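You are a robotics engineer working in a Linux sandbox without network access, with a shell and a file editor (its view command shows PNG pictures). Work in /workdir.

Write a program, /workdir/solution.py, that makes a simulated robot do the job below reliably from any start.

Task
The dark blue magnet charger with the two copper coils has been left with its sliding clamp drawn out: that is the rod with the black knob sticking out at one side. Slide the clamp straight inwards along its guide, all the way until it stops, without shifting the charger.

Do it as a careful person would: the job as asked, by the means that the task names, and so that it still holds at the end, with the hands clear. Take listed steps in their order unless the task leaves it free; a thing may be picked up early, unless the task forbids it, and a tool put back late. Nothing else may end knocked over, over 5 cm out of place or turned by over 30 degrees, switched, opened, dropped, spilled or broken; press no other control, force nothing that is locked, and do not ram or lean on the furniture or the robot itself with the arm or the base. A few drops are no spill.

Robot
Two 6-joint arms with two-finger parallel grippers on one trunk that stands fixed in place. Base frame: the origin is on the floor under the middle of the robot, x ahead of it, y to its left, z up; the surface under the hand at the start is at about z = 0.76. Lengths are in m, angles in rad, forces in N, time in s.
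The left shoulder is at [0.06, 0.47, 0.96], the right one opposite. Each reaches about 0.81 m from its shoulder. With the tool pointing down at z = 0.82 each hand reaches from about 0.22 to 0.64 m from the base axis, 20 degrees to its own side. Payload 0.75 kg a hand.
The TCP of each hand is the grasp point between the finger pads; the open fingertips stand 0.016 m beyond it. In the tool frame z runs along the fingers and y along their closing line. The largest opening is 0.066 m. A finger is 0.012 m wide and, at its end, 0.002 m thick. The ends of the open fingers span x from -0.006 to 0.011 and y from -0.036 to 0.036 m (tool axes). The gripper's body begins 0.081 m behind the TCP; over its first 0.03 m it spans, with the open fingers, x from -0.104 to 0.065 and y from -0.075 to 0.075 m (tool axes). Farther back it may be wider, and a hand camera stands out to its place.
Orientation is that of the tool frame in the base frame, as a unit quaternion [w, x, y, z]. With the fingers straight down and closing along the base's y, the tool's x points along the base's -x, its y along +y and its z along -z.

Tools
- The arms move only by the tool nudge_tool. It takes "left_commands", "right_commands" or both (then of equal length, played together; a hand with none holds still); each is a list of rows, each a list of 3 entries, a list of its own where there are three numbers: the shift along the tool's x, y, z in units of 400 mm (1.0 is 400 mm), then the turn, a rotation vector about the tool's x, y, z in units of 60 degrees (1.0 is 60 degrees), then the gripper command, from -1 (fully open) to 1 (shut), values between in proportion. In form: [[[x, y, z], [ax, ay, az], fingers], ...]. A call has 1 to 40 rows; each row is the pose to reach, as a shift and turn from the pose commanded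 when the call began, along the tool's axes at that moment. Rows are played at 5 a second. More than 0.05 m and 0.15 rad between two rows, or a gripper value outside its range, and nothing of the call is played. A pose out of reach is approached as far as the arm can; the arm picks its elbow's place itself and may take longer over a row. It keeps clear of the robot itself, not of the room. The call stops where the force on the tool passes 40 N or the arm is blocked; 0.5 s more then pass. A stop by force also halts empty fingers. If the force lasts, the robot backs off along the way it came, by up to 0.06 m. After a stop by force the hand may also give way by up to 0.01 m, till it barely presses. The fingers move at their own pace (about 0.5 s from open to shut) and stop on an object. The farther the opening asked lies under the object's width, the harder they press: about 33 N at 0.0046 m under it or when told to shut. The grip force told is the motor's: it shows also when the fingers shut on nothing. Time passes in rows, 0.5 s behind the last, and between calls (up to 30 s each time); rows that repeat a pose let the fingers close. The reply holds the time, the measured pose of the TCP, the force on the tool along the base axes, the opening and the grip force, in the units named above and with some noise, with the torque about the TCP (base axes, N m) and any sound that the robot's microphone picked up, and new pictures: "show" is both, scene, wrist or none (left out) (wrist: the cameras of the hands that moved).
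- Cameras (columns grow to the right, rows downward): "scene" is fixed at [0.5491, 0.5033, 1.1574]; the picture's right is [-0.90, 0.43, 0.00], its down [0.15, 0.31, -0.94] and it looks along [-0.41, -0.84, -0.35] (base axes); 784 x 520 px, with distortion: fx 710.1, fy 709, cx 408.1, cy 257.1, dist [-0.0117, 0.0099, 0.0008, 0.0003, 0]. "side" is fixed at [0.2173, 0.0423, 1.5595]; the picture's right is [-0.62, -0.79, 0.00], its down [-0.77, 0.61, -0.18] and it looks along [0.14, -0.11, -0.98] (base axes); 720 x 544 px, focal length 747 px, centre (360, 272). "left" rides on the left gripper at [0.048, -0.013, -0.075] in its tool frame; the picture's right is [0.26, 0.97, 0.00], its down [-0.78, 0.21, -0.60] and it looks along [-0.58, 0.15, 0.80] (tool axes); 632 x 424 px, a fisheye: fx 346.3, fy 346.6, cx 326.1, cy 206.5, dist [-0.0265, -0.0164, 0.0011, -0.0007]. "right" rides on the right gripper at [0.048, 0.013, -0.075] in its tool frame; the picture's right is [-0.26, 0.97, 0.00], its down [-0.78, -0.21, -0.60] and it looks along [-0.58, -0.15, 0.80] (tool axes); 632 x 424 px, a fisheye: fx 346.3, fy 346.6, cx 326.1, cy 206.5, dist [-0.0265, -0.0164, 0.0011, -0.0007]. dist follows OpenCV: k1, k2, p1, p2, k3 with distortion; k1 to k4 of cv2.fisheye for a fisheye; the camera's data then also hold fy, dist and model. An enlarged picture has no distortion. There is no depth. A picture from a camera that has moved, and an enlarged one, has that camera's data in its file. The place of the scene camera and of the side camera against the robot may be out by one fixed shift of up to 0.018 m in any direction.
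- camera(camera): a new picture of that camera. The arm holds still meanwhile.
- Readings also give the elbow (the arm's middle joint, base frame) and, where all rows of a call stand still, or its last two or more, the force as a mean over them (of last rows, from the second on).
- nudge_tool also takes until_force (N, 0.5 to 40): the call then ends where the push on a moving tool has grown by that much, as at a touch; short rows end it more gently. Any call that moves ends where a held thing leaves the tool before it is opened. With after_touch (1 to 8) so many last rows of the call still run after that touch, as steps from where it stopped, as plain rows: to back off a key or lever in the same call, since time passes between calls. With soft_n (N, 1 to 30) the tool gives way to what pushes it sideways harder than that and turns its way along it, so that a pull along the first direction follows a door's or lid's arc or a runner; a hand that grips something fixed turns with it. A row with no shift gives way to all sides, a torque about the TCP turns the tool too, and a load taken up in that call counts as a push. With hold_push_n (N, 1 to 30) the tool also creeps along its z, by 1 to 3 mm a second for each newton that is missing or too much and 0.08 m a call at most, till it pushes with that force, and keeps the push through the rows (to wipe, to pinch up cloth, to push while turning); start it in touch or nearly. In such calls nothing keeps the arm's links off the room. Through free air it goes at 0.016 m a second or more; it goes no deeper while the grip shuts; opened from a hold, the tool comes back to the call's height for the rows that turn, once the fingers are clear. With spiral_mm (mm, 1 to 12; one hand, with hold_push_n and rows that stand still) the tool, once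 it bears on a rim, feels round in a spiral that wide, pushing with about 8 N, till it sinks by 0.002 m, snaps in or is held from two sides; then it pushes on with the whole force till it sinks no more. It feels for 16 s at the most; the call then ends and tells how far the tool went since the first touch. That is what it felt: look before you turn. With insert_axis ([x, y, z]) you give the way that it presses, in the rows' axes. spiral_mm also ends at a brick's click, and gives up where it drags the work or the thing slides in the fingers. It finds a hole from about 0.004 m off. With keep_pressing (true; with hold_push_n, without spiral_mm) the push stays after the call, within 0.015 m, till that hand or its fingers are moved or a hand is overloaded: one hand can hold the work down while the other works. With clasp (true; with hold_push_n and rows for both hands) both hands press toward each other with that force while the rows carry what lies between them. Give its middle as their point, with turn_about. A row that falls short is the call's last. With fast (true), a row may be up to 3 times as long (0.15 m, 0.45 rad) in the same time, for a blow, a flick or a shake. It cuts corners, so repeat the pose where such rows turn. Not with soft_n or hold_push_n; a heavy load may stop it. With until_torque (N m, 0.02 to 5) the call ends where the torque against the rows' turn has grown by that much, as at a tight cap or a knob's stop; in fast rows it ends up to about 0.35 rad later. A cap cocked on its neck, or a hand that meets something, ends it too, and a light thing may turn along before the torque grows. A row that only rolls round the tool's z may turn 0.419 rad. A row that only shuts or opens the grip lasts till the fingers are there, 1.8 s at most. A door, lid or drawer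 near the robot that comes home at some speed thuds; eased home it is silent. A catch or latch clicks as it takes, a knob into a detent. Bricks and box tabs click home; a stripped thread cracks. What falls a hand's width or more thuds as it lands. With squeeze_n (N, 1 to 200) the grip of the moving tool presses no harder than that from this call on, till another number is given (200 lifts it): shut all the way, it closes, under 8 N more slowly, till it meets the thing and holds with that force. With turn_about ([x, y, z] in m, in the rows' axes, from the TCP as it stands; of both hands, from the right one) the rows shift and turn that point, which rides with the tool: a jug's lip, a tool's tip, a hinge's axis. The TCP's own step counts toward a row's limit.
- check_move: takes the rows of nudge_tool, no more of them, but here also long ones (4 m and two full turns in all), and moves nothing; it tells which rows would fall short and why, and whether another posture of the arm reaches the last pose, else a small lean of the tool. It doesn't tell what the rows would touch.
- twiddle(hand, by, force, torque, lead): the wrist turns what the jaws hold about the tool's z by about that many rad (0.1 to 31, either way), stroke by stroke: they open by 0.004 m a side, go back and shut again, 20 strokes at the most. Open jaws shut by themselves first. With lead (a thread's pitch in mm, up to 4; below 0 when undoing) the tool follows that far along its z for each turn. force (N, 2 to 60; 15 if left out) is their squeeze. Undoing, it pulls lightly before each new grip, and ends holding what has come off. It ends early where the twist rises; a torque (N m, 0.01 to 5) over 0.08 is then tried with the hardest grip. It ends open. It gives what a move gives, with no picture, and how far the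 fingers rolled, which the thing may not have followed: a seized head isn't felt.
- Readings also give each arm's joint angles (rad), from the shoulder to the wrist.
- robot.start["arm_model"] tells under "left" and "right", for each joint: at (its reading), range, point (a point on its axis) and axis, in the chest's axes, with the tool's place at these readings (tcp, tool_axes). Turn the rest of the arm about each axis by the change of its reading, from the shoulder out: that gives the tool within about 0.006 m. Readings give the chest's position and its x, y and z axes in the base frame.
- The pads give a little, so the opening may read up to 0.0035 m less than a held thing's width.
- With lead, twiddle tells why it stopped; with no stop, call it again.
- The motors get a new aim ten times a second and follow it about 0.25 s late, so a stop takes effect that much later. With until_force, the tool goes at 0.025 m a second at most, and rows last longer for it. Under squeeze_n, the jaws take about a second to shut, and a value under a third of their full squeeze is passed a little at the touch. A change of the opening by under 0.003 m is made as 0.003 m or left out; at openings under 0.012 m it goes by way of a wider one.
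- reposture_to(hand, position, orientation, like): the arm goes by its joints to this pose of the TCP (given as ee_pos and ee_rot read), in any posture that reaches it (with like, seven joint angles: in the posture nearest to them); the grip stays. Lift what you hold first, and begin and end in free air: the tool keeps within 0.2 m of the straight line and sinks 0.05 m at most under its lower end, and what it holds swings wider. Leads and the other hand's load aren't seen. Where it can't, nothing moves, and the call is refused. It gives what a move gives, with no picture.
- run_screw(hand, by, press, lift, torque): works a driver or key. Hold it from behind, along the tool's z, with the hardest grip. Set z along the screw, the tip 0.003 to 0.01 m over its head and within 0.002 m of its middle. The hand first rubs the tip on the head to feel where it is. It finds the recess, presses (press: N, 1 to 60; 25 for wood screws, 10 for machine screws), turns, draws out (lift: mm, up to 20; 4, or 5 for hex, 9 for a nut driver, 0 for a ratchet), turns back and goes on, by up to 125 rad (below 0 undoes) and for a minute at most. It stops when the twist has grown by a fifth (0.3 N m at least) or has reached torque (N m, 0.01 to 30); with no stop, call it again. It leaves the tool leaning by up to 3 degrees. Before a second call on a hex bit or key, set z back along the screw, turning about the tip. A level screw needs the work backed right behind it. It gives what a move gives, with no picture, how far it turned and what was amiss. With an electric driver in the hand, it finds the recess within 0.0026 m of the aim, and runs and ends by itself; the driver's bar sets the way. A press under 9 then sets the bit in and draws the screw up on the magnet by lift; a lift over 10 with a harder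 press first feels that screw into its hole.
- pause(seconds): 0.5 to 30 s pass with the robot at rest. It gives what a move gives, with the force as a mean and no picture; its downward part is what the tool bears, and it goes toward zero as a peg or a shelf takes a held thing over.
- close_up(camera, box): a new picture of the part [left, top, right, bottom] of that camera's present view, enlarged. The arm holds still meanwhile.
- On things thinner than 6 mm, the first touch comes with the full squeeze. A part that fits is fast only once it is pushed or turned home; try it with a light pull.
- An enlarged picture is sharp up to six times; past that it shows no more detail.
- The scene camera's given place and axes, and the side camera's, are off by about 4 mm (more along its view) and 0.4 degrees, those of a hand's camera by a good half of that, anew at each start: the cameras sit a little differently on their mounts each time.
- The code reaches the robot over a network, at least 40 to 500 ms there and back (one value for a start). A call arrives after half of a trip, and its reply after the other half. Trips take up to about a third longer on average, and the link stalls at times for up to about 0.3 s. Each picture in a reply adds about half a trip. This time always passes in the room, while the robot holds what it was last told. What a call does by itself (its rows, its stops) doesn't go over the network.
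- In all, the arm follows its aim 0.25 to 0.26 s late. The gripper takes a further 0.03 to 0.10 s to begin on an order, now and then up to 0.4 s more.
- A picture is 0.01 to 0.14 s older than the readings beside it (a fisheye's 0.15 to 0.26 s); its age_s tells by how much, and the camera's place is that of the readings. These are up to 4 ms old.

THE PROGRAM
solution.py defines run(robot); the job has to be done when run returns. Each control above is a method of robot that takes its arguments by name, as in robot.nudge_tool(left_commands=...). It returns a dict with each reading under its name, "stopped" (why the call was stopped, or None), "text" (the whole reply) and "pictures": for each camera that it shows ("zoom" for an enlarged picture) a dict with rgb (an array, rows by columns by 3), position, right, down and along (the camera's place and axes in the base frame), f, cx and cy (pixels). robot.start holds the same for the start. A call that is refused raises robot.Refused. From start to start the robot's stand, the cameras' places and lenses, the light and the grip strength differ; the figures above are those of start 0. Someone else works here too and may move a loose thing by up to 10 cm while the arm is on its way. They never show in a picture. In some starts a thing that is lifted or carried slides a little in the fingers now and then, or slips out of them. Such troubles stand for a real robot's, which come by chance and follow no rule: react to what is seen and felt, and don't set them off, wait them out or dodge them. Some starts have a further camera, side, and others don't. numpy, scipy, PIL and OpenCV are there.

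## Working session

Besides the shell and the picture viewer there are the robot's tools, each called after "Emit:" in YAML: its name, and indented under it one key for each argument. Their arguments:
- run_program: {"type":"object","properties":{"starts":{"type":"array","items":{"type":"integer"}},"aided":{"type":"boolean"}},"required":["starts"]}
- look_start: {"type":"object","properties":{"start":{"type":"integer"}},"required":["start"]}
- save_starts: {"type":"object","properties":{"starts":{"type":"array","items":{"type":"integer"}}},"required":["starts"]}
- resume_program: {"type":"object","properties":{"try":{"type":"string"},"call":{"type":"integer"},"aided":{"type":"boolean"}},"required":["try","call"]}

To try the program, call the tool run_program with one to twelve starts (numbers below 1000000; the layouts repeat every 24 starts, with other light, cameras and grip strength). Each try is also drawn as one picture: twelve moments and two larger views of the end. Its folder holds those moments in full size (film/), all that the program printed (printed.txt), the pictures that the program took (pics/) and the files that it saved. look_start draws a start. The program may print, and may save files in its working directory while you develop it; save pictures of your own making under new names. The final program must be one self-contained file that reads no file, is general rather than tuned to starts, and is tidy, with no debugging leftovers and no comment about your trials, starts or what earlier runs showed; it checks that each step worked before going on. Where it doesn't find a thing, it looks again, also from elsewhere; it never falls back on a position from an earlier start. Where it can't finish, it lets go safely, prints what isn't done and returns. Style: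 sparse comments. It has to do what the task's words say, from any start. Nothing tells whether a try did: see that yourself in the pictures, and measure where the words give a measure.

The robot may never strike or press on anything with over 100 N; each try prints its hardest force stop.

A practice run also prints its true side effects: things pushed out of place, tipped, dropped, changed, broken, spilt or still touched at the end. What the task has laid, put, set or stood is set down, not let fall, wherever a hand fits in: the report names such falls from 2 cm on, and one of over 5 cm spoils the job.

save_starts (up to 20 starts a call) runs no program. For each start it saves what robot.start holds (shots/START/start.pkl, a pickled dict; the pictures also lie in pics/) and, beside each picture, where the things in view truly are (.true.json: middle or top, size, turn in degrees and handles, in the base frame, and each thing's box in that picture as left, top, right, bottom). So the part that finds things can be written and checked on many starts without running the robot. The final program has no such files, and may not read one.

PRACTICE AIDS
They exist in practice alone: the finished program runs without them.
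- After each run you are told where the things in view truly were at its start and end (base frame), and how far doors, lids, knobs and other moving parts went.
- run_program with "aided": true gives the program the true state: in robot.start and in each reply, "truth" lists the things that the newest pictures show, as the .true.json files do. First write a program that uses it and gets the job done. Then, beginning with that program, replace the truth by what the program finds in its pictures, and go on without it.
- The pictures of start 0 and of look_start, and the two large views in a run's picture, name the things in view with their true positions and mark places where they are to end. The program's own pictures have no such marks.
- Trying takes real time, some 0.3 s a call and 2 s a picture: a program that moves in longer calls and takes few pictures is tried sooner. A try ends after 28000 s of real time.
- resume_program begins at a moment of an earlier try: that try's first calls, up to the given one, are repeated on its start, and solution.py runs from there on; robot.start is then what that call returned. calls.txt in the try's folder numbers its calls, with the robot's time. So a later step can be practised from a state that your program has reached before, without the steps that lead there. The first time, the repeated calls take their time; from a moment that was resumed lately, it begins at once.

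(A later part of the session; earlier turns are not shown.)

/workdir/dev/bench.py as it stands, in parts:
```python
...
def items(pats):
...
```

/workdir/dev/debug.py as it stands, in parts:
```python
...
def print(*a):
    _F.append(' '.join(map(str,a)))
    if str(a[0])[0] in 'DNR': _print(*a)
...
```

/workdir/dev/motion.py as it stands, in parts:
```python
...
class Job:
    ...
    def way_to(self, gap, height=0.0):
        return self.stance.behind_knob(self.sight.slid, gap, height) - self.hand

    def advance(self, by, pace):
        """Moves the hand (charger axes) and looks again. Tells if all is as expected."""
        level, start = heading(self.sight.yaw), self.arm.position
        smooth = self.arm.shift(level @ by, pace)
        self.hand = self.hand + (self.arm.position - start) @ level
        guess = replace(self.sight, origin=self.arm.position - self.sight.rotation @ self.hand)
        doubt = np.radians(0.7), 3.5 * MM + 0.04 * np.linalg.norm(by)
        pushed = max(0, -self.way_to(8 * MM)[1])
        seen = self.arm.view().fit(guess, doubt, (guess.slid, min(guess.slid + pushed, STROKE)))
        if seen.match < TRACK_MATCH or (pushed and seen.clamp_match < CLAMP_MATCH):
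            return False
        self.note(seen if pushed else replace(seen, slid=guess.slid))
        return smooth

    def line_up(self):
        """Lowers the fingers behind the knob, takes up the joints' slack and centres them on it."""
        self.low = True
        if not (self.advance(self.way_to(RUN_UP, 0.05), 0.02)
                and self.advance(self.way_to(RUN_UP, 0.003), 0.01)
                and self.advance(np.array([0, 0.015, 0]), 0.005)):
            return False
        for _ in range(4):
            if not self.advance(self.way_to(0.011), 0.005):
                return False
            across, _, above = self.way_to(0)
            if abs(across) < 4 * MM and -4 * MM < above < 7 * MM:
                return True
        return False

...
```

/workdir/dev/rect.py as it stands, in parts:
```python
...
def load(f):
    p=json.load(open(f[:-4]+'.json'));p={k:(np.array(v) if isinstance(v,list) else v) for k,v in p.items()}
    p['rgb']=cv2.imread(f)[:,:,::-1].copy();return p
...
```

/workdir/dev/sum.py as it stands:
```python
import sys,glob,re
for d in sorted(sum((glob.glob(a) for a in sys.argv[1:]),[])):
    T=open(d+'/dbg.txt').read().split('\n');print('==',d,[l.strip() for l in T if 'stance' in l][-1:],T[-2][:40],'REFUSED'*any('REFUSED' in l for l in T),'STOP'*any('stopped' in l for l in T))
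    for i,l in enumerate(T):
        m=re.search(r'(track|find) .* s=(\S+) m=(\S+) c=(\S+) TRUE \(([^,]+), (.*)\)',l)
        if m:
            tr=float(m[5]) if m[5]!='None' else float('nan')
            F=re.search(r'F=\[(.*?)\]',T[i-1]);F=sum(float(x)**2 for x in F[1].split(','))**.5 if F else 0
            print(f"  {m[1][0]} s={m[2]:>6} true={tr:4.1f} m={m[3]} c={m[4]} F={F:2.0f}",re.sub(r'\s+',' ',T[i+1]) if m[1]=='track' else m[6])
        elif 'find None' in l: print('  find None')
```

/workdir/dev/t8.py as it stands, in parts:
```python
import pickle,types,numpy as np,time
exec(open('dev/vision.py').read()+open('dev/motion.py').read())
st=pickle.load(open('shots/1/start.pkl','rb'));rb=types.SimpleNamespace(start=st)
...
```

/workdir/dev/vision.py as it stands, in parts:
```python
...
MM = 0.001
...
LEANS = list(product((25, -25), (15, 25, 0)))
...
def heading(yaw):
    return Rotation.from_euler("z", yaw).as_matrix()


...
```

```bash
cd /workdir; python3 - <<'E'
import pickle
m=open('dev/motion.py').read()
m=m.replace("self.way_to(8 * MM)[1]","self.way_to(12 * MM)[1]").replace("self.way_to(0.011)","self.way_to(0.013)")
open('dev/motion.py','w').write(m)
S={0:'mirror',1:'scene+',2:'scene-',3:'blind',4:'belief',5:'interrupt',7:'interrupt'}
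K={tuple(pickle.load(open(f'shots/{k}/start.pkl','rb'))['left_ee_pos']):v for k,v in S.items()}
open('dev/hooks.py','w').write(f'''
_K={K!r}
_run2=run
def run(robot):
    key=min(_K,key=lambda k:np.linalg.norm(np.subtract(k,robot.start['left_ee_pos'])));sc=_K[key];print('Dev scenario',sc);n=[0]
    if sc=='mirror': LEANS[:]=[l for l in LEANS if l[0]<0]
    if sc.startswith('scene'):
        o=Job.search
        def f(j):
            s=o(j);n[0]+=1
            if n[0]==1: s=replace(s,origin=s.origin+((-.07,.07,0) if sc[-1]=='+' else (.05,-.085,0)),rotation=heading(.3))
            return s
        Job.search=f
    if sc=='blind': robot.start['pictures'].pop('scene');robot.start['pictures'].pop('side',0)
    if sc=='belief':
        o=Job.line_up
        def f(j):
            n[0]+=1
            if n[0]==1: j.hand=j.hand+(.03,-.04,0)
            return o(j)
        Job.line_up=f
    if sc=='interrupt':
        o=Job.advance
        def f(j,*a):
            r=o(j,*a)
            if (n[0]==0 and j.sight.slid>.008) or (n[0]==1 and j.sight.slid>.027): n[0]+=1;return False
            return r
        Job.advance=f
    _run2(robot)
''')
E
cat dev/vision.py dev/motion.py dev/debug.py dev/hooks.py > solution.py; head -3 dev/hooks.py
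```

```text
_K={(0.3347, 0.115, 1.025): 'mirror', (0.3575, 0.2175, 1.0648): 'scene+', (0.3244, 0.1426, 1.057): 'scene-', (0.3319, 0.1238, 1.0236): 'blind', (0.3994, 0.2213, 0.9833): 'belief', (0.3701, 0.1954, 0.97): 'interrupt', (0.4412, 0.3266, 1.0437): 'interrupt'}
_run2=run
```

Emit:
run_program:
  starts: [0,1,2,3,4,5,7]
  aided: true

```text
start 0: the program ran to its end; ended at 50 s after 32 calls; force stops 0; side effects: none; picture: runs/012_start0/film.png
truly, at the start (base frame, m): magnet charger clamp middle [0.414, -0.001, 0.827], slid to 0.0 (shut 0.03, open 0.0); charge button middle [0.356, 0.028, 0.821], slid to -0.0 (shut 0.0, open 0.003); magnet charger switch middle [0.324, 0.102, 0.789], turned to 8.0 degrees (shut 8.0, open -8.0); magnet charger middle [0.39, 0.06, 0.799], turned -90.0 degrees; magnet charger cord middle [0.45, 0.174, 0.803]; magnet charger plug middle [0.477, 0.2, 0.781], turned -90.0 degrees; parts brush middle [0.53, -0.21, 0.768], turned -82.0 degrees; split tyre middle [0.555, 0.065, 0.767], turned -90.0 degrees; scorched armature middle [0.549, 0.032, 0.768], turned -98.0 degrees; pliers middle [0.592, -0.2, 0.768], turned -96.0 degrees; parts tray middle [0.575, 0.03, 0.767], turned -90.0 degrees; chipped motor magnet middle [0.593, 0.075, 0.768], turned -90.0 degrees; motor armature middle [0.596, 0.038, 0.768], turned -70.0 degrees; motor armature middle [0.564, 0.245, 0.765], turned 165.0 degrees; motor armature middle [0.56, 0.253, 0.765], turned -165.0 degrees; rear wheelset middle [0.588, -0.005, 0.769], turned -115.0 degrees
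truly, at the end (base frame, m): magnet charger clamp middle [0.414, 0.029, 0.827], slid to 0.03 (shut 0.03, open 0.0); charge button middle [0.356, 0.028, 0.821], slid to -0.0 (shut 0.0, open 0.003); magnet charger middle [0.39, 0.06, 0.799], turned -90.0 degrees; parts brush middle [0.53, -0.21, 0.768], turned -82.0 degrees; scorched armature middle [0.549, 0.032, 0.768], turned -98.0 degrees; pliers middle [0.592, -0.2, 0.768], turned -96.0 degrees; magnet charger switch middle [0.324, 0.102, 0.789], turned to 8.0 degrees (shut 8.0, open -8.0); rear wheelset middle [0.588, -0.005, 0.769], turned -115.0 degrees; parts tray middle [0.575, 0.03, 0.767], turned -90.0 degrees; split tyre middle [0.555, 0.065, 0.767], turned -90.0 degrees; motor armature middle [0.596, 0.038, 0.768], turned -70.0 degrees; chipped motor magnet middle [0.593, 0.075, 0.768], turned -90.0 degrees; magnet charger cord middle [0.45, 0.174, 0.803]; armature tester button middle [0.712, -0.08, 0.787], slid to -0.0 (shut 0.0, open 0.003); magnet charger plug middle [0.477, 0.2, 0.781], turned -90.0 degrees; sponge middle [0.55, -0.39, 0.776]
truly, parts that move: magnet charger clamp slides from 30 (shut) to 0 (open) mm: 0 at the start, 0 to 30 on the way, 30 at the end; charge button slides from 0 (shut) to 3 (open) mm: -0 at the start, -0 to -0 on the way, -0 at the end; magnet charger switch turns from 8 (shut) to -8 (open) degrees: 8 at the start, 8 to 8 on the way, 8 at the end; parts box lid turns from 0 (shut) to 172 (open) degrees: 6.8 at the start, 6.8 to 6.8 on the way, 6.8 at the end; armature tester button slides from 0 (shut) to 3 (open) mm: -0 at the start, -0 to -0 on the way, -0 at the end; gauss meter button slides from 0 (shut) to 3 (open) mm: -0 at the start, -0 to -0 on the way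, -0 at the end
Dev scenario mirror
Done: the clamp is in at its stop, the charger has stayed and the hands are clear.

start 1: the program ran to its end; ended at 59 s after 35 calls; force stops 0; side effects: none; picture: runs/012_start1/film.png
truly, at the start (base frame, m): magnet charger clamp middle [0.414, 0.099, 0.827], slid to 0.0 (shut 0.03, open 0.0); charge button middle [0.356, 0.128, 0.821], slid to -0.0 (shut 0.0, open 0.003); magnet charger switch middle [0.324, 0.202, 0.789], turned to 8.0 degrees (shut 8.0, open -8.0); magnet charger middle [0.39, 0.16, 0.799], turned -90.0 degrees; magnet charger cord middle [0.45, 0.274, 0.803]; parts brush middle [0.53, -0.11, 0.768], turned -82.0 degrees; magnet charger plug middle [0.477, 0.3, 0.781], turned -90.0 degrees; pliers middle [0.592, -0.1, 0.768], turned -96.0 degrees; scorched armature middle [0.549, 0.132, 0.768], turned -98.0 degrees; rear wheelset middle [0.588, 0.095, 0.769], turned -115.0 degrees; sponge middle [0.55, -0.29, 0.776]; parts tray middle [0.575, 0.13, 0.767], turned -90.0 degrees; parts box latch middle [0.545, 0.4, 0.782], turned to 13.0 degrees (shut 0.0, open 110.0); motor armature middle [0.596, 0.138, 0.768], turned -70.0 degrees; brush holder middle [0.588, 0.345, 0.769], turned -90.0 degrees; parts box lid middle [0.581, 0.398, 0.786], turned to 6.8 degrees (shut 0.0, open 172.0)
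truly, at the end (base frame, m): magnet charger clamp middle [0.414, 0.129, 0.827], slid to 0.03 (shut 0.03, open 0.0); charge button middle [0.356, 0.128, 0.821], slid to -0.0 (shut 0.0, open 0.003); magnet charger middle [0.39, 0.16, 0.799], turned -90.0 degrees; magnet charger switch middle [0.324, 0.202, 0.789], turned to 8.0 degrees (shut 8.0, open -8.0); scorched armature middle [0.549, 0.132, 0.768], turned -98.0 degrees; magnet charger cord middle [0.45, 0.273, 0.803]; split tyre middle [0.555, 0.165, 0.767], turned -90.0 degrees; parts brush middle [0.53, -0.11, 0.768], turned -82.0 degrees; rear wheelset middle [0.588, 0.095, 0.769], turned -115.0 degrees; parts tray middle [0.575, 0.13, 0.767], turned -90.0 degrees; motor armature middle [0.596, 0.138, 0.768], turned -70.0 degrees; magnet charger plug middle [0.477, 0.3, 0.781], turned -90.0 degrees; chipped motor magnet middle [0.593, 0.175, 0.768], turned -90.0 degrees; pliers middle [0.592, -0.1, 0.768], turned -96.0 degrees; armature tester button middle [0.712, 0.02, 0.787], slid to -0.0 (shut 0.0, open 0.003); motor armature middle [0.564, 0.345, 0.765], turned 165.0 degrees
truly, parts that move: magnet charger clamp slides from 30 (shut) to 0 (open) mm: 0 at the start, 0 to 30 on the way, 30 at the end; charge button slides from 0 (shut) to 3 (open) mm: -0 at the start, -0 to -0 on the way, -0 at the end; magnet charger switch turns from 8 (shut) to -8 (open) degrees: 8 at the start, 8 to 8 on the way, 8 at the end; parts box latch turns from 0 (shut) to 110 (open) degrees: 13 at the start, 13 to 13 on the way, 13 at the end; parts box lid turns from 0 (shut) to 172 (open) degrees: 6.8 at the start, 6.8 to 6.8 on the way, 6.8 at the end; armature tester button slides from 0 (shut) to 3 (open) mm: -0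 at the start, -0 to -0 on the way, -0 at the end; gauss meter button slides from 0 (shut) to 3 (open) mm: -0 at the start, -0 to -0 on the way, -0 at the end; cleaner start button slides from 0 (shut) to 3 (open) mm: -0 at the start, -0 to -0 on the way, -0 at the end
Dev scenario scene+
Done: the clamp is in at its stop, the charger has stayed and the hands are clear.

start 2: the program ran to its end; ended at 66 s after 35 calls; force stops 0; side effects: none; picture: runs/012_start2/film.png
truly, at the start (base frame, m): magnet charger clamp middle [0.414, 0.049, 0.827], slid to 0.0 (shut 0.03, open 0.0); charge button middle [0.356, 0.078, 0.821], slid to -0.0 (shut 0.0, open 0.003); magnet charger switch middle [0.324, 0.152, 0.789], turned to 8.0 degrees (shut 8.0, open -8.0); magnet charger middle [0.39, 0.11, 0.799], turned -90.0 degrees; magnet charger cord middle [0.451, 0.223, 0.803]; parts brush middle [0.53, -0.16, 0.768], turned -82.0 degrees; magnet charger plug middle [0.477, 0.25, 0.781], turned -90.0 degrees; pliers middle [0.592, -0.15, 0.768], turned -96.0 degrees; scorched armature middle [0.549, 0.082, 0.768], turned -98.0 degrees; rear wheelset middle [0.588, 0.045, 0.769], turned -115.0 degrees; split tyre middle [0.555, 0.115, 0.767], turned -90.0 degrees; parts tray middle [0.575, 0.08, 0.767], turned -90.0 degrees; chipped motor magnet middle [0.593, 0.125, 0.768], turned -90.0 degrees; motor armature middle [0.596, 0.088, 0.768], turned -70.0 degrees; parts box latch middle [0.545, 0.35, 0.782], turned to 13.0 degrees (shut 0.0, open 110.0); sponge middle [0.55, -0.34, 0.776]
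truly, at the end (base frame, m): magnet charger clamp middle [0.414, 0.079, 0.827], slid to 0.03 (shut 0.03, open 0.0); charge button middle [0.356, 0.078, 0.821], slid to -0.0 (shut 0.0, open 0.003); magnet charger middle [0.39, 0.11, 0.799], turned -90.0 degrees; magnet charger switch middle [0.324, 0.152, 0.789], turned to 8.0 degrees (shut 8.0, open -8.0); parts brush middle [0.53, -0.16, 0.768], turned -82.0 degrees; scorched armature middle [0.549, 0.082, 0.768], turned -98.0 degrees; pliers middle [0.592, -0.15, 0.768], turned -96.0 degrees; rear wheelset middle [0.588, 0.045, 0.769], turned -115.0 degrees; parts tray middle [0.575, 0.08, 0.767], turned -90.0 degrees; split tyre middle [0.555, 0.115, 0.767], turned -90.0 degrees; magnet charger cord middle [0.451, 0.223, 0.803]; motor armature middle [0.596, 0.088, 0.768], turned -70.0 degrees; chipped motor magnet middle [0.593, 0.125, 0.768], turned -90.0 degrees; magnet charger plug middle [0.477, 0.25, 0.781], turned -90.0 degrees; sponge middle [0.55, -0.34, 0.776]; armature tester button middle [0.712, -0.03, 0.787], slid to -0.0 (shut 0.0, open 0.003)
truly, parts that move: magnet charger clamp slides from 30 (shut) to 0 (open) mm: 0 at the start, 0 to 30 on the way, 30 at the end; charge button slides from 0 (shut) to 3 (open) mm: -0 at the start, -0 to -0 on the way, -0 at the end; magnet charger switch turns from 8 (shut) to -8 (open) degrees: 8 at the start, 8 to 8 on the way, 8 at the end; parts box latch turns from 0 (shut) to 110 (open) degrees: 13 at the start, 13 to 13 on the way, 13 at the end; armature tester button slides from 0 (shut) to 3 (open) mm: -0 at the start, -0 to -0 on the way, -0 at the end; gauss meter button slides from 0 (shut) to 3 (open) mm: -0 at the start, -0 to -0 on the way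, -0 at the end
Dev scenario scene-
Done: the clamp is in at its stop, the charger has stayed and the hands are clear.

start 3: the program ran to its end; ended at 54 s after 36 calls; force stops 0; side effects: none; picture: runs/012_start3/film.png
truly, at the start (base frame, m): magnet charger clamp middle [0.414, -0.001, 0.827], slid to 0.0 (shut 0.03, open 0.0); charge button middle [0.356, 0.028, 0.821], slid to -0.0 (shut 0.0, open 0.003); magnet charger switch middle [0.324, 0.102, 0.789], turned to 8.0 degrees (shut 8.0, open -8.0); magnet charger middle [0.39, 0.06, 0.799], turned -90.0 degrees; magnet charger cord middle [0.451, 0.173, 0.803]; magnet charger plug middle [0.477, 0.2, 0.781], turned -90.0 degrees; parts brush middle [0.53, -0.21, 0.768], turned -82.0 degrees; split tyre middle [0.555, 0.065, 0.767], turned -90.0 degrees; scorched armature middle [0.549, 0.032, 0.768], turned -98.0 degrees; pliers middle [0.592, -0.2, 0.768], turned -96.0 degrees; parts tray middle [0.575, 0.03, 0.767], turned -90.0 degrees; chipped motor magnet middle [0.593, 0.075, 0.768], turned -90.0 degrees; parts box latch middle [0.545, 0.3, 0.782], turned to 13.0 degrees (shut 0.0, open 110.0); motor armature middle [0.596, 0.038, 0.768], turned -70.0 degrees; rear wheelset middle [0.588, -0.005, 0.769], turned -115.0 degrees; brush holder middle [0.588, 0.245, 0.769], turned -90.0 degrees
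truly, at the end (base frame, m): magnet charger clamp middle [0.414, 0.029, 0.827], slid to 0.03 (shut 0.03, open 0.0); charge button middle [0.356, 0.028, 0.821], slid to -0.0 (shut 0.0, open 0.003); magnet charger middle [0.39, 0.06, 0.799], turned -90.0 degrees; magnet charger switch middle [0.324, 0.102, 0.789], turned to 8.0 degrees (shut 8.0, open -8.0); parts brush middle [0.53, -0.21, 0.768], turned -82.0 degrees; scorched armature middle [0.549, 0.032, 0.768], turned -98.0 degrees; rear wheelset middle [0.588, -0.005, 0.769], turned -115.0 degrees; split tyre middle [0.555, 0.065, 0.767], turned -90.0 degrees; parts tray middle [0.575, 0.03, 0.767], turned -90.0 degrees; pliers middle [0.592, -0.2, 0.768], turned -96.0 degrees; magnet charger cord middle [0.451, 0.173, 0.803]; motor armature middle [0.596, 0.038, 0.768], turned -70.0 degrees; chipped motor magnet middle [0.593, 0.075, 0.768], turned -90.0 degrees; magnet charger plug middle [0.477, 0.2, 0.781], turned -90.0 degrees; armature tester button middle [0.712, -0.08, 0.787], slid to -0.0 (shut 0.0, open 0.003); sponge middle [0.55, -0.39, 0.776]
truly, parts that move: magnet charger clamp slides from 30 (shut) to 0 (open) mm: 0 at the start, 0 to 30 on the way, 30 at the end; charge button slides from 0 (shut) to 3 (open) mm: -0 at the start, -0 to -0 on the way, -0 at the end; magnet charger switch turns from 8 (shut) to -8 (open) degrees: 8 at the start, 8 to 8 on the way, 8 at the end; parts box latch turns from 0 (shut) to 110 (open) degrees: 13 at the start, 13 to 13 on the way, 13 at the end; parts box lid turns from 0 (shut) to 172 (open) degrees: 6.8 at the start, 6.8 to 6.8 on the way, 6.8 at the end; armature tester button slides from 0 (shut) to 3 (open) mm: -0 at the start, -0 to -0 on the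 way, -0 at the end; gauss meter button slides from 0 (shut) to 3 (open) mm: -0 at the start, -0 to -0 on the way, -0 at the end
Dev scenario blind
Done: the clamp is in at its stop, the charger has stayed and the hands are clear.

start 4: the program ran to its end; ended at 73 s after 43 calls; force stops 0; side effects: none; picture: runs/012_start4/film.png
truly, at the start (base frame, m): magnet charger clamp middle [0.414, 0.099, 0.827], slid to 0.0 (shut 0.03, open 0.0); charge button middle [0.356, 0.128, 0.821], slid to -0.0 (shut 0.0, open 0.003); magnet charger cord middle [0.451, 0.273, 0.803]; magnet charger middle [0.39, 0.16, 0.799], turned -90.0 degrees; magnet charger switch middle [0.324, 0.202, 0.789], turned to 8.0 degrees (shut 8.0, open -8.0); magnet charger plug middle [0.477, 0.3, 0.781], turned -90.0 degrees; parts brush middle [0.53, -0.11, 0.768], turned -82.0 degrees; pliers middle [0.592, -0.1, 0.768], turned -96.0 degrees; split tyre middle [0.555, 0.165, 0.767], turned -90.0 degrees; scorched armature middle [0.549, 0.132, 0.768], turned -98.0 degrees; chipped motor magnet middle [0.593, 0.175, 0.768], turned -90.0 degrees; parts tray middle [0.575, 0.13, 0.767], turned -90.0 degrees; sponge middle [0.55, -0.29, 0.776]; motor armature middle [0.596, 0.138, 0.768], turned -70.0 degrees; motor armature middle [0.564, 0.345, 0.765], turned 165.0 degrees; motor armature middle [0.566, 0.355, 0.774], turned -152.0 degrees
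truly, at the end (base frame, m): magnet charger clamp middle [0.414, 0.129, 0.827], slid to 0.03 (shut 0.03, open 0.0); charge button middle [0.356, 0.128, 0.821], slid to -0.0 (shut 0.0, open 0.003); magnet charger middle [0.39, 0.16, 0.799], turned -90.0 degrees; parts brush middle [0.53, -0.11, 0.768], turned -82.0 degrees; magnet charger switch middle [0.324, 0.202, 0.789], turned to 8.0 degrees (shut 8.0, open -8.0); scorched armature middle [0.549, 0.132, 0.768], turned -98.0 degrees; pliers middle [0.592, -0.1, 0.768], turned -96.0 degrees; rear wheelset middle [0.588, 0.095, 0.769], turned -115.0 degrees; parts tray middle [0.575, 0.13, 0.767], turned -90.0 degrees; split tyre middle [0.555, 0.165, 0.767], turned -90.0 degrees; motor armature middle [0.596, 0.138, 0.768], turned -70.0 degrees; magnet charger cord middle [0.451, 0.273, 0.803]; chipped motor magnet middle [0.593, 0.175, 0.768], turned -90.0 degrees; magnet charger plug middle [0.477, 0.3, 0.781], turned -90.0 degrees; sponge middle [0.55, -0.29, 0.776]; armature tester button middle [0.712, 0.02, 0.787], slid to -0.0 (shut 0.0, open 0.003)
truly, parts that move: magnet charger clamp slides from 30 (shut) to 0 (open) mm: 0 at the start, 0 to 30 on the way, 30 at the end; charge button slides from 0 (shut) to 3 (open) mm: -0 at the start, -0 to -0 on the way, -0 at the end; magnet charger switch turns from 8 (shut) to -8 (open) degrees: 8 at the start, 8 to 8 on the way, 8 at the end; armature tester button slides from 0 (shut) to 3 (open) mm: -0 at the start, -0 to -0 on the way, -0 at the end; gauss meter button slides from 0 (shut) to 3 (open) mm: -0 at the start, -0 to -0 on the way, -0 at the end; parts box latch turns from 0 (shut) to 110 (open) degrees: 13 at the start, 13 to 13 on the way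, 13 at the end
Dev scenario belief
Done: the clamp is in at its stop, the charger has stayed and the hands are clear.

start 5: the program ran to its end; ended at 148 s after 84 calls; force stops 0; side effects: none; picture: runs/012_start5/film.png
truly, at the start (base frame, m): magnet charger clamp middle [0.414, 0.049, 0.827], slid to 0.0 (shut 0.03, open 0.0); charge button middle [0.356, 0.078, 0.821], slid to -0.0 (shut 0.0, open 0.003); magnet charger cord middle [0.451, 0.223, 0.803]; magnet charger switch middle [0.324, 0.152, 0.789], turned to 8.0 degrees (shut 8.0, open -8.0); magnet charger middle [0.39, 0.11, 0.799], turned -90.0 degrees; magnet charger plug middle [0.477, 0.25, 0.781], turned -90.0 degrees; split tyre middle [0.555, 0.115, 0.767], turned -90.0 degrees; scorched armature middle [0.549, 0.082, 0.768], turned -98.0 degrees; parts box latch middle [0.545, 0.35, 0.782], turned to 13.0 degrees (shut 0.0, open 110.0); motor armature middle [0.566, 0.305, 0.774], turned -152.0 degrees; chipped motor magnet middle [0.593, 0.125, 0.768], turned -90.0 degrees; parts tray middle [0.575, 0.08, 0.767], turned -90.0 degrees; brush holder middle [0.588, 0.295, 0.769], turned -90.0 degrees; motor armature middle [0.596, 0.088, 0.768], turned -70.0 degrees; parts box lid middle [0.581, 0.348, 0.786], turned to 6.8 degrees (shut 0.0, open 172.0); parts brush middle [0.53, -0.16, 0.768], turned -82.0 degrees
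truly, at the end (base frame, m): magnet charger clamp middle [0.414, 0.079, 0.827], slid to 0.03 (shut 0.03, open 0.0); charge button middle [0.356, 0.078, 0.821], slid to -0.0 (shut 0.0, open 0.003); magnet charger middle [0.39, 0.11, 0.799], turned -90.0 degrees; parts brush middle [0.53, -0.16, 0.768], turned -82.0 degrees; magnet charger switch middle [0.324, 0.152, 0.789], turned to 8.0 degrees (shut 8.0, open -8.0); scorched armature middle [0.549, 0.082, 0.768], turned -98.0 degrees; pliers middle [0.592, -0.15, 0.768], turned -96.0 degrees; rear wheelset middle [0.588, 0.045, 0.769], turned -115.0 degrees; parts tray middle [0.575, 0.08, 0.767], turned -90.0 degrees; split tyre middle [0.555, 0.115, 0.767], turned -90.0 degrees; motor armature middle [0.596, 0.088, 0.768], turned -70.0 degrees; magnet charger cord middle [0.451, 0.223, 0.803]; chipped motor magnet middle [0.593, 0.125, 0.768], turned -90.0 degrees; magnet charger plug middle [0.477, 0.25, 0.781], turned -90.0 degrees; sponge middle [0.55, -0.34, 0.776]; armature tester button middle [0.712, -0.03, 0.787], slid to -0.0 (shut 0.0, open 0.003)
truly, parts that move: magnet charger clamp slides from 30 (shut) to 0 (open) mm: 0 at the start, 0 to 30 on the way, 30 at the end; charge button slides from 0 (shut) to 3 (open) mm: -0 at the start, -0 to -0 on the way, -0 at the end; magnet charger switch turns from 8 (shut) to -8 (open) degrees: 8 at the start, 8 to 8 on the way, 8 at the end; parts box latch turns from 0 (shut) to 110 (open) degrees: 13 at the start, 13 to 13 on the way, 13 at the end; parts box lid turns from 0 (shut) to 172 (open) degrees: 6.8 at the start, 6.8 to 6.8 on the way, 6.8 at the end; armature tester button slides from 0 (shut) to 3 (open) mm: -0 at the start, -0 to -0 on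 the way, -0 at the end; gauss meter button slides from 0 (shut) to 3 (open) mm: -0 at the start, -0 to -0 on the way, -0 at the end
Dev scenario interrupt
Done: the clamp is in at its stop, the charger has stayed and the hands are clear.

start 7: the program ran to its end; ended at 114 s after 68 calls; force stops 0; side effects: none; picture: runs/012_start7/film.png
truly, at the start (base frame, m): magnet charger clamp middle [0.414, 0.099, 0.827], slid to 0.0 (shut 0.03, open 0.0); charge button middle [0.356, 0.128, 0.821], slid to -0.0 (shut 0.0, open 0.003); magnet charger cord middle [0.45, 0.274, 0.803]; magnet charger plug middle [0.477, 0.3, 0.781], turned -90.0 degrees; magnet charger middle [0.39, 0.16, 0.799], turned -90.0 degrees; parts box latch middle [0.545, 0.4, 0.782], turned to 13.0 degrees (shut 0.0, open 110.0); motor armature middle [0.566, 0.355, 0.774], turned -152.0 degrees; parts box lid middle [0.581, 0.398, 0.786], turned to 6.8 degrees (shut 0.0, open 172.0); magnet charger switch middle [0.324, 0.202, 0.789], turned to 8.0 degrees (shut 8.0, open -8.0); motor armature middle [0.564, 0.345, 0.765], turned 165.0 degrees; parts brush middle [0.53, -0.11, 0.768], turned -82.0 degrees; motor armature middle [0.574, 0.349, 0.769], turned -101.0 degrees; brush holder middle [0.588, 0.345, 0.769], turned -90.0 degrees; gear guard middle [0.588, 0.355, 0.767], turned -90.0 degrees; slot car chassis middle [0.586, 0.385, 0.771], turned -90.0 degrees; motor end bell middle [0.567, 0.431, 0.773], turned -87.0 degrees
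truly, at the end (base frame, m): magnet charger clamp middle [0.414, 0.129, 0.827], slid to 0.03 (shut 0.03, open 0.0); charge button middle [0.356, 0.128, 0.821], slid to -0.0 (shut 0.0, open 0.003); magnet charger middle [0.39, 0.16, 0.799], turned -90.0 degrees; magnet charger switch middle [0.324, 0.202, 0.789], turned to 8.0 degrees (shut 8.0, open -8.0); magnet charger cord middle [0.451, 0.273, 0.803]; scorched armature middle [0.549, 0.132, 0.768], turned -98.0 degrees; split tyre middle [0.555, 0.165, 0.767], turned -90.0 degrees; rear wheelset middle [0.588, 0.095, 0.769], turned -115.0 degrees; parts tray middle [0.575, 0.13, 0.767], turned -90.0 degrees; parts brush middle [0.53, -0.11, 0.768], turned -82.0 degrees; magnet charger plug middle [0.477, 0.3, 0.781], turned -90.0 degrees; motor armature middle [0.596, 0.138, 0.768], turned -70.0 degrees; chipped motor magnet middle [0.593, 0.175, 0.768], turned -90.0 degrees; pliers middle [0.592, -0.1, 0.768], turned -96.0 degrees; armature tester button middle [0.712, 0.02, 0.787], slid to -0.0 (shut 0.0, open 0.003); motor armature middle [0.564, 0.345, 0.765], turned 165.0 degrees
truly, parts that move: magnet charger clamp slides from 30 (shut) to 0 (open) mm: 0 at the start, 0 to 30 on the way, 30 at the end; charge button slides from 0 (shut) to 3 (open) mm: -0 at the start, -0 to -0 on the way, -0 at the end; parts box latch turns from 0 (shut) to 110 (open) degrees: 13 at the start, 13 to 13 on the way, 13 at the end; parts box lid turns from 0 (shut) to 172 (open) degrees: 6.8 at the start, 6.8 to 6.8 on the way, 6.8 at the end; magnet charger switch turns from 8 (shut) to -8 (open) degrees: 8 at the start, 8 to 8 on the way, 8 at the end; armature tester button slides from 0 (shut) to 3 (open) mm: -0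 at the start, -0 to -0 on the way, -0 at the end; gauss meter button slides from 0 (shut) to 3 (open) mm: -0 at the start, -0 to -0 on the way, -0 at the end; bench scale tare button slides from 0 (shut) to 2 (open) mm: -0 at the start, -0 to -0 on the way, -0 at the end
Dev scenario interrupt
Done: the clamp is in at its stop, the charger has stayed and the hands are clear.
```

```bash
cd /workdir; python3 dev/sum.py 'runs/012_*' | cut -c1-110
```

```text
== runs/012_start0 ['stance right [-0.38  0.42 -0.82] shoved 0.0'] Done: the clamp is in at its stop, the c  
  f s= -0.46 true= 0.0 m=0.79 c=0.77 F= 0 [0.39, 0.06, 0.799], -90.0
  f s= -0.15 true= 0.0 m=0.76 c=0.73 F=12 [0.39, 0.06, 0.799], -90.0
  t s= -0.26 true= 0.0 m=0.69 c=0.71 F=22  by [ 24.4 13.5 -45.1] -> way [ 1.8 37.3 -50.2] True
  t s= -0.33 true= 0.0 m=0.55 c=0.70 F= 7  by [ 1.8 -0.7 -47.2] -> way [-3.5 35.8 -7.1] True
  t s= -0.20 true= 0.0 m=0.56 c=0.71 F=23  by [ 0. 15. 0.] -> way [-3.5 24.9 -2.3] True
  t s= -0.04 true= 0.0 m=0.58 c=0.73 F=24  by [-3.5 11.9 -2.3] -> way [-0.2 13.5 -1.4] True
  t s= -0.23 true= 0.0 m=0.61 c=0.69 F=25  by [ 0. 10. 0.] -> way [-0.7 2. -1.6] True
  t s=  3.49 true= 3.7 m=0.62 c=0.72 F=27  by [ 0. 10. 0.] -> way [-1.3 -2.5 -0.6] True
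  t s= 13.99 true=14.2 m=0.63 c=0.73 F=28  by [ 0. 10. 0.] -> way [-0.9 -2.7 -0.9] True
  t s= 23.75 true=23.9 m=0.65 c=0.73 F=30  by [0. 9. 0.] -> way [-1.2 -2.6 -0.1] True
  t s= 28.43 true=28.5 m=0.64 c=0.75 F=30  by [0. 4.1 0. ] -> way [-1.4 -2.4 -0.8] True
  t s= 29.91 true=29.9 m=0.66 c=0.76 F=30  by [0. 1.8 0. ] -> way [-1.6 -2.4 -0.5] True
  t s= 29.98 true=30.0 m=0.65 c=0.76 F=33  by [0. 1. 0.] -> way [-1.9 -2.7 -0.1] True
  f s= 29.99 true=30.0 m=0.72 c=0.71 F=24 [0.39, 0.06, 0.799], -90.0
== runs/012_start1 ['stance left [ 0.42  0.   -0.91] shoved 0.2'] Done: the clamp is in at its stop, the c  
  f s= -0.81 true= 0.0 m=0.76 c=0.76 F= 0 [0.39, 0.16, 0.799], -90.0
  f s=  0.06 true= 0.0 m=0.81 c=0.78 F= 5 [0.39, 0.16, 0.799], -90.0
  f s= -0.25 true= 0.0 m=0.76 c=0.76 F=17 [0.39, 0.16, 0.799], -90.0
  t s= -0.25 true= 0.0 m=0.81 c=0.72 F=21  by [ 60.2 -48.7 -93.5] -> way [ -2.4 33.1 -49.2] True
  t s= -0.34 true= 0.0 m=0.72 c=0.71 F= 5  by [ -2.4 -4.9 -46.2] -> way [-4.7 41.2 -7.2] True
  t s= -0.43 true= 0.0 m=0.69 c=0.60 F=26  by [ 0. 15. 0.] -> way [ 1.5 23.7 18.3] True
  t s= -0.18 true= 0.0 m=0.78 c=0.73 F=23  by [ 1.5 10.7 18.3] -> way [-1.9 13.5 -0.7] True
  t s=  0.01 true= 0.0 m=0.80 c=0.75 F=24  by [ 0. 10. 0.] -> way [-0.1 2.7 -2.1] True
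  t s=  6.98 true= 7.2 m=0.82 c=0.78 F=25  by [ 0. 10. 0.] -> way [ 1.9 1.8 -2.3] True
  t s= 17.51 true=17.6 m=0.81 c=0.71 F=23  by [ 0. 10. 0.] -> way [ 2.4 1.4 -2.7] True
  t s= 24.37 true=24.4 m=0.81 c=0.75 F=23  by [0. 7.2 0. ] -> way [ 3.2 1. -3. ] True
  t s= 28.46 true=28.5 m=0.80 c=0.71 F=22  by [0. 3.8 0. ] -> way [ 3.4 0.8 -3.3] True
  t s= 29.90 true=29.8 m=0.79 c=0.72 F=22  by [0. 1.8 0. ] -> way [ 3.4 0.8 -3.5] True
  t s= 30.06 true=30.0 m=0.79 c=0.69 F=21  by [0. 1. 0.] -> way [ 3.5 0.6 -3.7] True
  f s= 30.26 true=30.0 m=0.76 c=0.64 F=21 [0.39, 0.16, 0.799], -90.0
== runs/012_start2 ['stance right [ 0.38  0.42 -0.82] shoved 0.0'] Done: the clamp is in at its stop, the c  
  f s= -0.53 true= 0.0 m=0.78 c=0.72 F= 0 [0.39, 0.11, 0.799], -90.0
  f s= -0.11 true= 0.0 m=0.80 c=0.74 F=14 [0.39, 0.11, 0.799], -90.0
  f s= -0.17 true= 0.0 m=0.77 c=0.72 F=17 [0.39, 0.11, 0.799], -90.0
  t s=  0.02 true= 0.0 m=0.75 c=0.77 F=17  by [ 48.4 14.4 -23.3] -> way [ 3.5 38.1 -64.4] True
  t s=  0.08 true= 0.0 m=0.61 c=0.74 F= 7  by [ 3.5 0.1 -61.4] -> way [-5.1 33.8 -9.2] True
  t s=  0.10 true= 0.0 m=0.54 c=0.69 F=18  by [ 0. 15. 0.] -> way [-5. 25. -4.5] True
  t s=  0.16 true= 0.0 m=0.59 c=0.74 F=18  by [-5. 12. -4.5] -> way [-0.2 12.4 0.4] True
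  t s= -0.04 true= 0.0 m=0.58 c=0.75 F=19  by [ 0. 10. 0.] -> way [-0.1 2.7 1. ] True
  t s=  5.89 true= 5.9 m=0.62 c=0.81 F=20  by [ 0. 10. 0.] -> way [-1.5 -0.1 1.4] True
  t s= 16.27 true=16.4 m=0.67 c=0.79 F=21  by [ 0. 10. 0.] -> way [-1.4 -0. 1.8] True
  t s= 24.95 true=25.1 m=0.69 c=0.76 F=21  by [0. 7.9 0. ] -> way [-1.3 -0.2 2.1] True
  t s= 27.71 true=27.8 m=0.71 c=0.75 F=22  by [0. 3.5 0. ] -> way [-1.4 0.1 2. ] True
  t s= 29.86 true=30.0 m=0.71 c=0.73 F=23  by [0. 2.1 0. ] -> way [-1.6 -0.4 2.3] True
  t s= 29.97 true=30.0 m=0.72 c=0.73 F=23  by [0. 1.1 0. ] -> way [-1.7 -0.2 2.8] True
  f s= 30.03 true=30.0 m=0.78 c=0.72 F=17 [0.39, 0.11, 0.799], -90.0
== runs/012_start3 ['stance right [ 0.41  0.26 -0.88] shoved 0.2'] Done: the clamp is in at its stop, the c  
  f s=  0.10 true= 0.0 m=0.78 c=0.75 F=21 [0.39, 0.06, 0.799], -90.0
  f s= -0.18 true= 0.0 m=0.79 c=0.77 F= 9 [0.39, 0.06, 0.799], -90.0
  t s= -0.34 true= 0.0 m=0.70 c=0.78 F=16  by [ 66.8 -23.5 -67.5] -> way [ 3.6 31.2 -49.3] True
  t s= -0.29 true= 0.0 m=0.51 c=0.76 F= 7  by [ 3.6 -6.8 -46.3] -> way [-5.1 33.1 -7.8] True
  t s= -0.31 true= 0.0 m=0.49 c=0.74 F=17  by [ 0. 15. 0.] -> way [-3.8 22.9 -2.6] True
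  t s= -0.16 true= 0.0 m=0.54 c=0.79 F=15  by [-3.8 9.9 -2.6] -> way [-0.2 11.8 -1.7] True
  t s= -0.03 true= 0.0 m=0.55 c=0.79 F=18  by [ 0. 10. 0.] -> way [ 1.4 2.1 -0.7] True
  t s=  6.52 true= 7.0 m=0.58 c=0.81 F=19  by [ 0. 10. 0.] -> way [ 0.7 0.5 -1.2] True
  t s= 16.27 true=16.5 m=0.60 c=0.81 F=19  by [ 0. 10. 0.] -> way [ 0.7 0.3 -1.2] True
  t s= 25.17 true=25.3 m=0.67 c=0.75 F=18  by [0. 7.9 0. ] -> way [ 2.2 -0.2 -0.2] True
  t s= 27.75 true=28.0 m=0.67 c=0.77 F=20  by [0. 3.4 0. ] -> way [ 2.2 -0.1 -0. ] True
  t s= 29.89 true=30.0 m=0.68 c=0.75 F=20  by [0. 2.1 0. ] -> way [1.8 0. 0. ] True
  t s= 29.83 true=30.0 m=0.70 c=0.72 F=26  by [0. 1.1 0. ] -> way [1.8 0.1 0. ] True
  f s= 29.98 true=30.0 m=0.76 c=0.69 F=17 [0.39, 0.06, 0.799], -90.0
== runs/012_start4 ['stance right [ 0.38  0.42 -0.82] shoved 0.0'] Done: the clamp is in at its stop, the c  
  f s= -0.57 true= 0.0 m=0.70 c=0.76 F= 0 [0.39, 0.16, 0.799], -90.0
  f s= -0.47 true= 0.0 m=0.75 c=0.72 F= 3 [0.39, 0.16, 0.799], -90.0
  t s= -0.97 true= 0.0 m=0.22 c=0.08 F= 5  by [ 25.5 1.7 -97.5] -> way [ 0.1 40.4 -54.4] False
  f s= -0.20 true= 0.0 m=0.74 c=0.68 F=19 [0.39, 0.16, 0.799], -90.0
  f s=  0.08 true= 0.0 m=0.64 c=0.62 F=15 [0.39, 0.16, 0.799], -90.0
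  t s=  0.01 true= 0.0 m=0.56 c=0.74 F=17  by [ 45.7 23.5 -40.3] -> way [ 3.3 35.5 -50.5] True
  t s= -0.22 true= 0.0 m=0.48 c=0.68 F= 7  by [ 3.3 -2.5 -47.5] -> way [-4.1 33.6 -9.2] True
  t s= -0.04 true= 0.0 m=0.48 c=0.69 F=19  by [ 0. 15. 0.] -> way [-2.9 22.4 -4.7] True
  t s= -0.12 true= 0.0 m=0.48 c=0.68 F=20  by [-2.9 9.4 -4.7] -> way [ 0.3 13.5 -0.4] True
  t s= -0.00 true= 0.0 m=0.48 c=0.71 F=20  by [ 0. 10. 0.] -> way [ 1.4 2.6 -0.3] True
  t s=  3.94 true= 4.0 m=0.48 c=0.74 F=23  by [ 0. 10. 0.] -> way [ 2. -2.9 0.2] True
  t s= 13.69 true=14.0 m=0.50 c=0.76 F=24  by [ 0. 10. 0.] -> way [ 1.7 -3. 0.6] True
  t s= 23.35 true=23.6 m=0.52 c=0.71 F=24  by [0. 9.2 0. ] -> way [ 1.4 -3.4 1.2] True
  t s= 27.01 true=27.3 m=0.53 c=0.71 F=24  by [0. 4.3 0. ] -> way [ 1.5 -3.6 1.2] True
  t s= 29.82 true=30.0 m=0.54 c=0.69 F=24  by [0. 2.5 0. ] -> way [ 1.5 -4. 1.3] True
  t s= 29.86 true=30.0 m=0.53 c=0.68 F=26  by [0. 1.1 0. ] -> way [ 1.5 -4. 1.5] True
  f s= 29.85 true=30.0 m=0.59 c=0.70 F=19 [0.39, 0.16, 0.799], -90.0
== runs/012_start5 ['stance right [ 0.38  0.42 -0.82] shoved 0.4'] Done: the clamp is in at its stop, the c  
  f s= -0.69 true= 0.0 m=0.63 c=0.48 F= 0 [0.39, 0.11, 0.799], -90.0
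  f s= -0.07 true= 0.0 m=0.78 c=0.75 F= 2 [0.39, 0.11, 0.799], -90.0
  t s= -0.12 true= 0.0 m=0.72 c=0.79 F=13  by [ 57.3 11.6 -41.1] -> way [ 4.9 41.4 -52.8] True
  t s= -0.31 true= 0.0 m=0.59 c=0.74 F= 7  by [ 4.9 3.4 -49.8] -> way [-2.7 34.4 -5.5] True
  t s= -0.14 true= 0.0 m=0.61 c=0.78 F=16  by [ 0. 15. 0.] -> way [-4.9 22.6 -2.7] True
  t s= -0.20 true= 0.0 m=0.59 c=0.79 F=18  by [-4.9 9.6 -2.7] -> way [-0.9 12.8 -0.1] True
  t s= -0.11 true= 0.0 m=0.63 c=0.79 F=18  by [ 0. 10. 0.] -> way [-1.5 3.1 -0.1] True
  t s=  2.62 true= 2.7 m=0.66 c=0.79 F=20  by [ 0. 10. 0.] -> way [-2.5 -3.1 0.5] True
  t s= 12.44 true=12.4 m=0.66 c=0.81 F=20  by [ 0. 10. 0.] -> way [-2.8 -3.1 0.8] True
  f s= 12.56 true=12.7 m=0.79 c=0.67 F=19 [0.39, 0.11, 0.799], -90.0
  t s= 12.43 true=12.7 m=0.74 c=0.77 F=17  by [ 61.2 5.7 -45.2] -> way [ 5. 40.4 -65.5] True
  t s= 12.48 true=12.7 m=0.61 c=0.78 F= 8  by [ 5. 2.4 -62.5] -> way [-2.9 33.2 -8.9] True
  t s= 12.51 true=12.7 m=0.62 c=0.78 F=19  by [ 0. 15. 0.] -> way [-4.5 23.2 -4.3] True
  t s= 12.45 true=12.7 m=0.64 c=0.80 F=19  by [-4.5 10.2 -4.3] -> way [-0.5 11.6 -0.5] True
  t s= 12.56 true=12.7 m=0.68 c=0.80 F=21  by [0. 9.7 0. ] -> way [-1.5 2.7 0. ] True
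  t s= 17.39 true=17.5 m=0.69 c=0.76 F=22  by [0. 9.7 0. ] -> way [-1.6 -1.5 -0.4] True
  t s= 25.11 true=25.1 m=0.71 c=0.77 F=23  by [0. 7.3 0. ] -> way [-2.4 -1.6 -0.7] True
  t s= 28.81 true=28.7 m=0.71 c=0.76 F=23  by [0. 3.4 0. ] -> way [-2.7 -1.6 -0.4] True
  f s= 29.02 true=29.0 m=0.75 c=0.70 F=17 [0.39, 0.11, 0.799], -90.0
  t s= 28.95 true=29.0 m=0.74 c=0.79 F=18  by [ 58.6 42.7 -22. ] -> way [ -0.1 38.5 -64.9] True
  t s= 28.89 true=29.0 m=0.62 c=0.74 F= 7  by [ -0.1 0.5 -61.9] -> way [-2.4 35.9 -9.4] True
  t s= 28.92 true=29.0 m=0.60 c=0.75 F=19  by [ 0. 15. 0.] -> way [-3.5 24.8 -4.2] True
  t s= 28.89 true=29.0 m=0.62 c=0.75 F=19  by [-3.5 11.8 -4.2] -> way [-0.4 13. -1.3] True
  t s= 28.95 true=29.0 m=0.63 c=0.75 F=19  by [0. 1.5 0. ] -> way [-0.3 11.1 -0.8] True
  t s= 28.86 true=29.0 m=0.63 c=0.76 F=18  by [0. 1.5 0. ] -> way [-0.5 9.6 -1.1] True
  t s= 28.92 true=29.0 m=0.62 c=0.75 F=19  by [0. 1.6 0. ] -> way [-0.1 7.5 -1.1] True
  t s= 28.93 true=29.0 m=0.65 c=0.76 F=18  by [0. 1.5 0. ] -> way [-0.9 5.6 -1.4] True
  t s= 28.97 true=29.0 m=0.68 c=0.75 F=19  by [0. 1.5 0. ] -> way [-1.4 4.5 -0.6] True
  t s= 28.95 true=29.0 m=0.65 c=0.74 F=20  by [0. 1.5 0. ] -> way [-1.8 2.6 -0.4] True
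  t s= 28.97 true=29.0 m=0.69 c=0.75 F=20  by [0. 1.5 0. ] -> way [-1.3 1.6 -1.1] True
  t s= 28.88 true=29.0 m=0.68 c=0.77 F=19  by [0. 1.5 0. ] -> way [-1. 0.3 -1.2] True
  t s= 28.91 true=29.0 m=0.67 c=0.79 F=19  by [0. 1.6 0. ] -> way [-1.7 -1.2 -0.8] True
  t s= 28.88 true=29.0 m=0.67 c=0.78 F=19  by [0. 1.5 0. ] -> way [-1.4 -1.3 -0.1] True
  t s= 29.00 true=29.0 m=0.68 c=0.81 F=20  by [0. 1.6 0. ] -> way [-1.8 -3.1 -1.4] True
  t s= 29.50 true=29.5 m=0.67 c=0.81 F=20  by [0. 1.5 0. ] -> way [-1.9 -3.8 0.1] True
  t s= 30.00 true=30.0 m=0.67 c=0.80 F=25  by [0. 1.2 0. ] -> way [-2.2 -3.9 -0.1] True
  f s= 30.00 true=30.0 m=0.75 c=0.73 F=16 [0.39, 0.11, 0.799], -90.0
== runs/012_start7 ['stance left [ 0.42  0.   -0.91] shoved 0.3'] Done: the clamp is in at its stop, the c  
  f s= -1.18 true= 0.0 m=0.70 c=0.62 F= 0 [0.39, 0.16, 0.799], -90.0
  f s= -0.27 true= 0.0 m=0.78 c=0.83 F=18 [0.39, 0.16, 0.799], -90.0
  t s= -0.17 true= 0.0 m=0.81 c=0.77 F=21  by [ 62.9 -38.7 -105.4] -> way [ 2.6 39.9 -49.8] True
  t s= -0.26 true= 0.0 m=0.77 c=0.68 F= 8  by [ 2.6 1.9 -46.8] -> way [-2.1 41.5 -7.7] True
  t s= -0.33 true= 0.0 m=0.73 c=0.67 F=25  by [ 0. 15. 0.] -> way [ 0.9 20.5 17.2] True
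  t s= -0.10 true= 0.0 m=0.77 c=0.79 F=23  by [ 0.9 7.5 17.2] -> way [-0.7 14.9 -1.8] True
  t s=  1.52 true= 1.7 m=0.76 c=0.79 F=23  by [ 0. 10. 0.] -> way [ 1.6 6.5 -1. ] True
  t s= 11.56 true=11.7 m=0.80 c=0.75 F=24  by [ 0. 10. 0.] -> way [ 2.2 6.4 -1.5] True
  f s= 11.64 true=12.1 m=0.78 c=0.64 F=13 [0.39, 0.16, 0.799], -90.0
  t s= 11.77 true=12.1 m=0.74 c=0.77 F=21  by [ 48.2 26.3 -37.4] -> way [ 3.5 32.9 -51.6] True
  t s= 11.83 true=12.1 m=0.61 c=0.76 F= 7  by [ 3.5 -5.1 -48.6] -> way [-3.9 34.9 -8.6] True
  t s= 11.76 true=12.1 m=0.59 c=0.77 F=21  by [ 0. 15. 0.] -> way [-2.7 24.3 -3. ] True
  t s= 11.76 true=12.1 m=0.61 c=0.80 F=21  by [-2.7 11.3 -3. ] -> way [-0.1 13.3 -0.9] True
  t s= 11.83 true=12.1 m=0.65 c=0.80 F=23  by [ 0. 10. 0.] -> way [-1.2 3.9 -0.1] True
  t s= 18.81 true=18.9 m=0.66 c=0.77 F=25  by [ 0. 10. 0.] -> way [-1.7 2.1 0.9] True
  t s= 25.11 true=25.2 m=0.67 c=0.77 F=25  by [0. 6.6 0. ] -> way [-1.6 2. 0.8] True
  t s= 28.62 true=28.7 m=0.68 c=0.75 F=25  by [0. 3.4 0. ] -> way [-1.4 2. 1.8] True
  f s= 29.09 true=28.9 m=0.79 c=0.70 F=18 [0.39, 0.16, 0.799], -90.0
  t s= 28.98 true=28.9 m=0.79 c=0.63 F=19  by [ 58.7 -13. -93.4] -> way [ 3. 39.7 -50.5] True
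  t s= 28.65 true=28.9 m=0.77 c=0.64 F= 6  by [ 3. 1.7 -47.5] -> way [-3.3 42.8 -6.3] True
  t s= 28.66 true=28.9 m=0.75 c=0.64 F=23  by [ 0. 15. 0.] -> way [ 0.7 23.4 14.9] True
  t s= 28.91 true=28.9 m=0.80 c=0.75 F=21  by [ 0.7 10.4 14.9] -> way [-0.6 13.5 -0.3] True
  t s= 28.92 true=28.9 m=0.79 c=0.73 F=22  by [0. 1.5 0. ] -> way [-1.1 10.1 0. ] True
  t s= 28.95 true=28.9 m=0.78 c=0.73 F=22  by [0. 1.5 0. ] -> way [-0.5 8.8 -0.9] True
  t s= 28.97 true=28.9 m=0.77 c=0.72 F=22  by [0. 1.5 0. ] -> way [ 0.2 7.9 -0.3] True
  t s= 29.02 true=28.9 m=0.77 c=0.72 F=21  by [0. 1.5 0. ] -> way [ 0.5 7. -0.3] True
  t s= 29.78 true=29.6 m=0.77 c=0.71 F=22  by [0. 1.5 0. ] -> way [ 1.1 7.3 -0.1] True
  f s= 30.18 true=30.0 m=0.78 c=0.71 F=20 [0.39, 0.16, 0.799], -90.0
```

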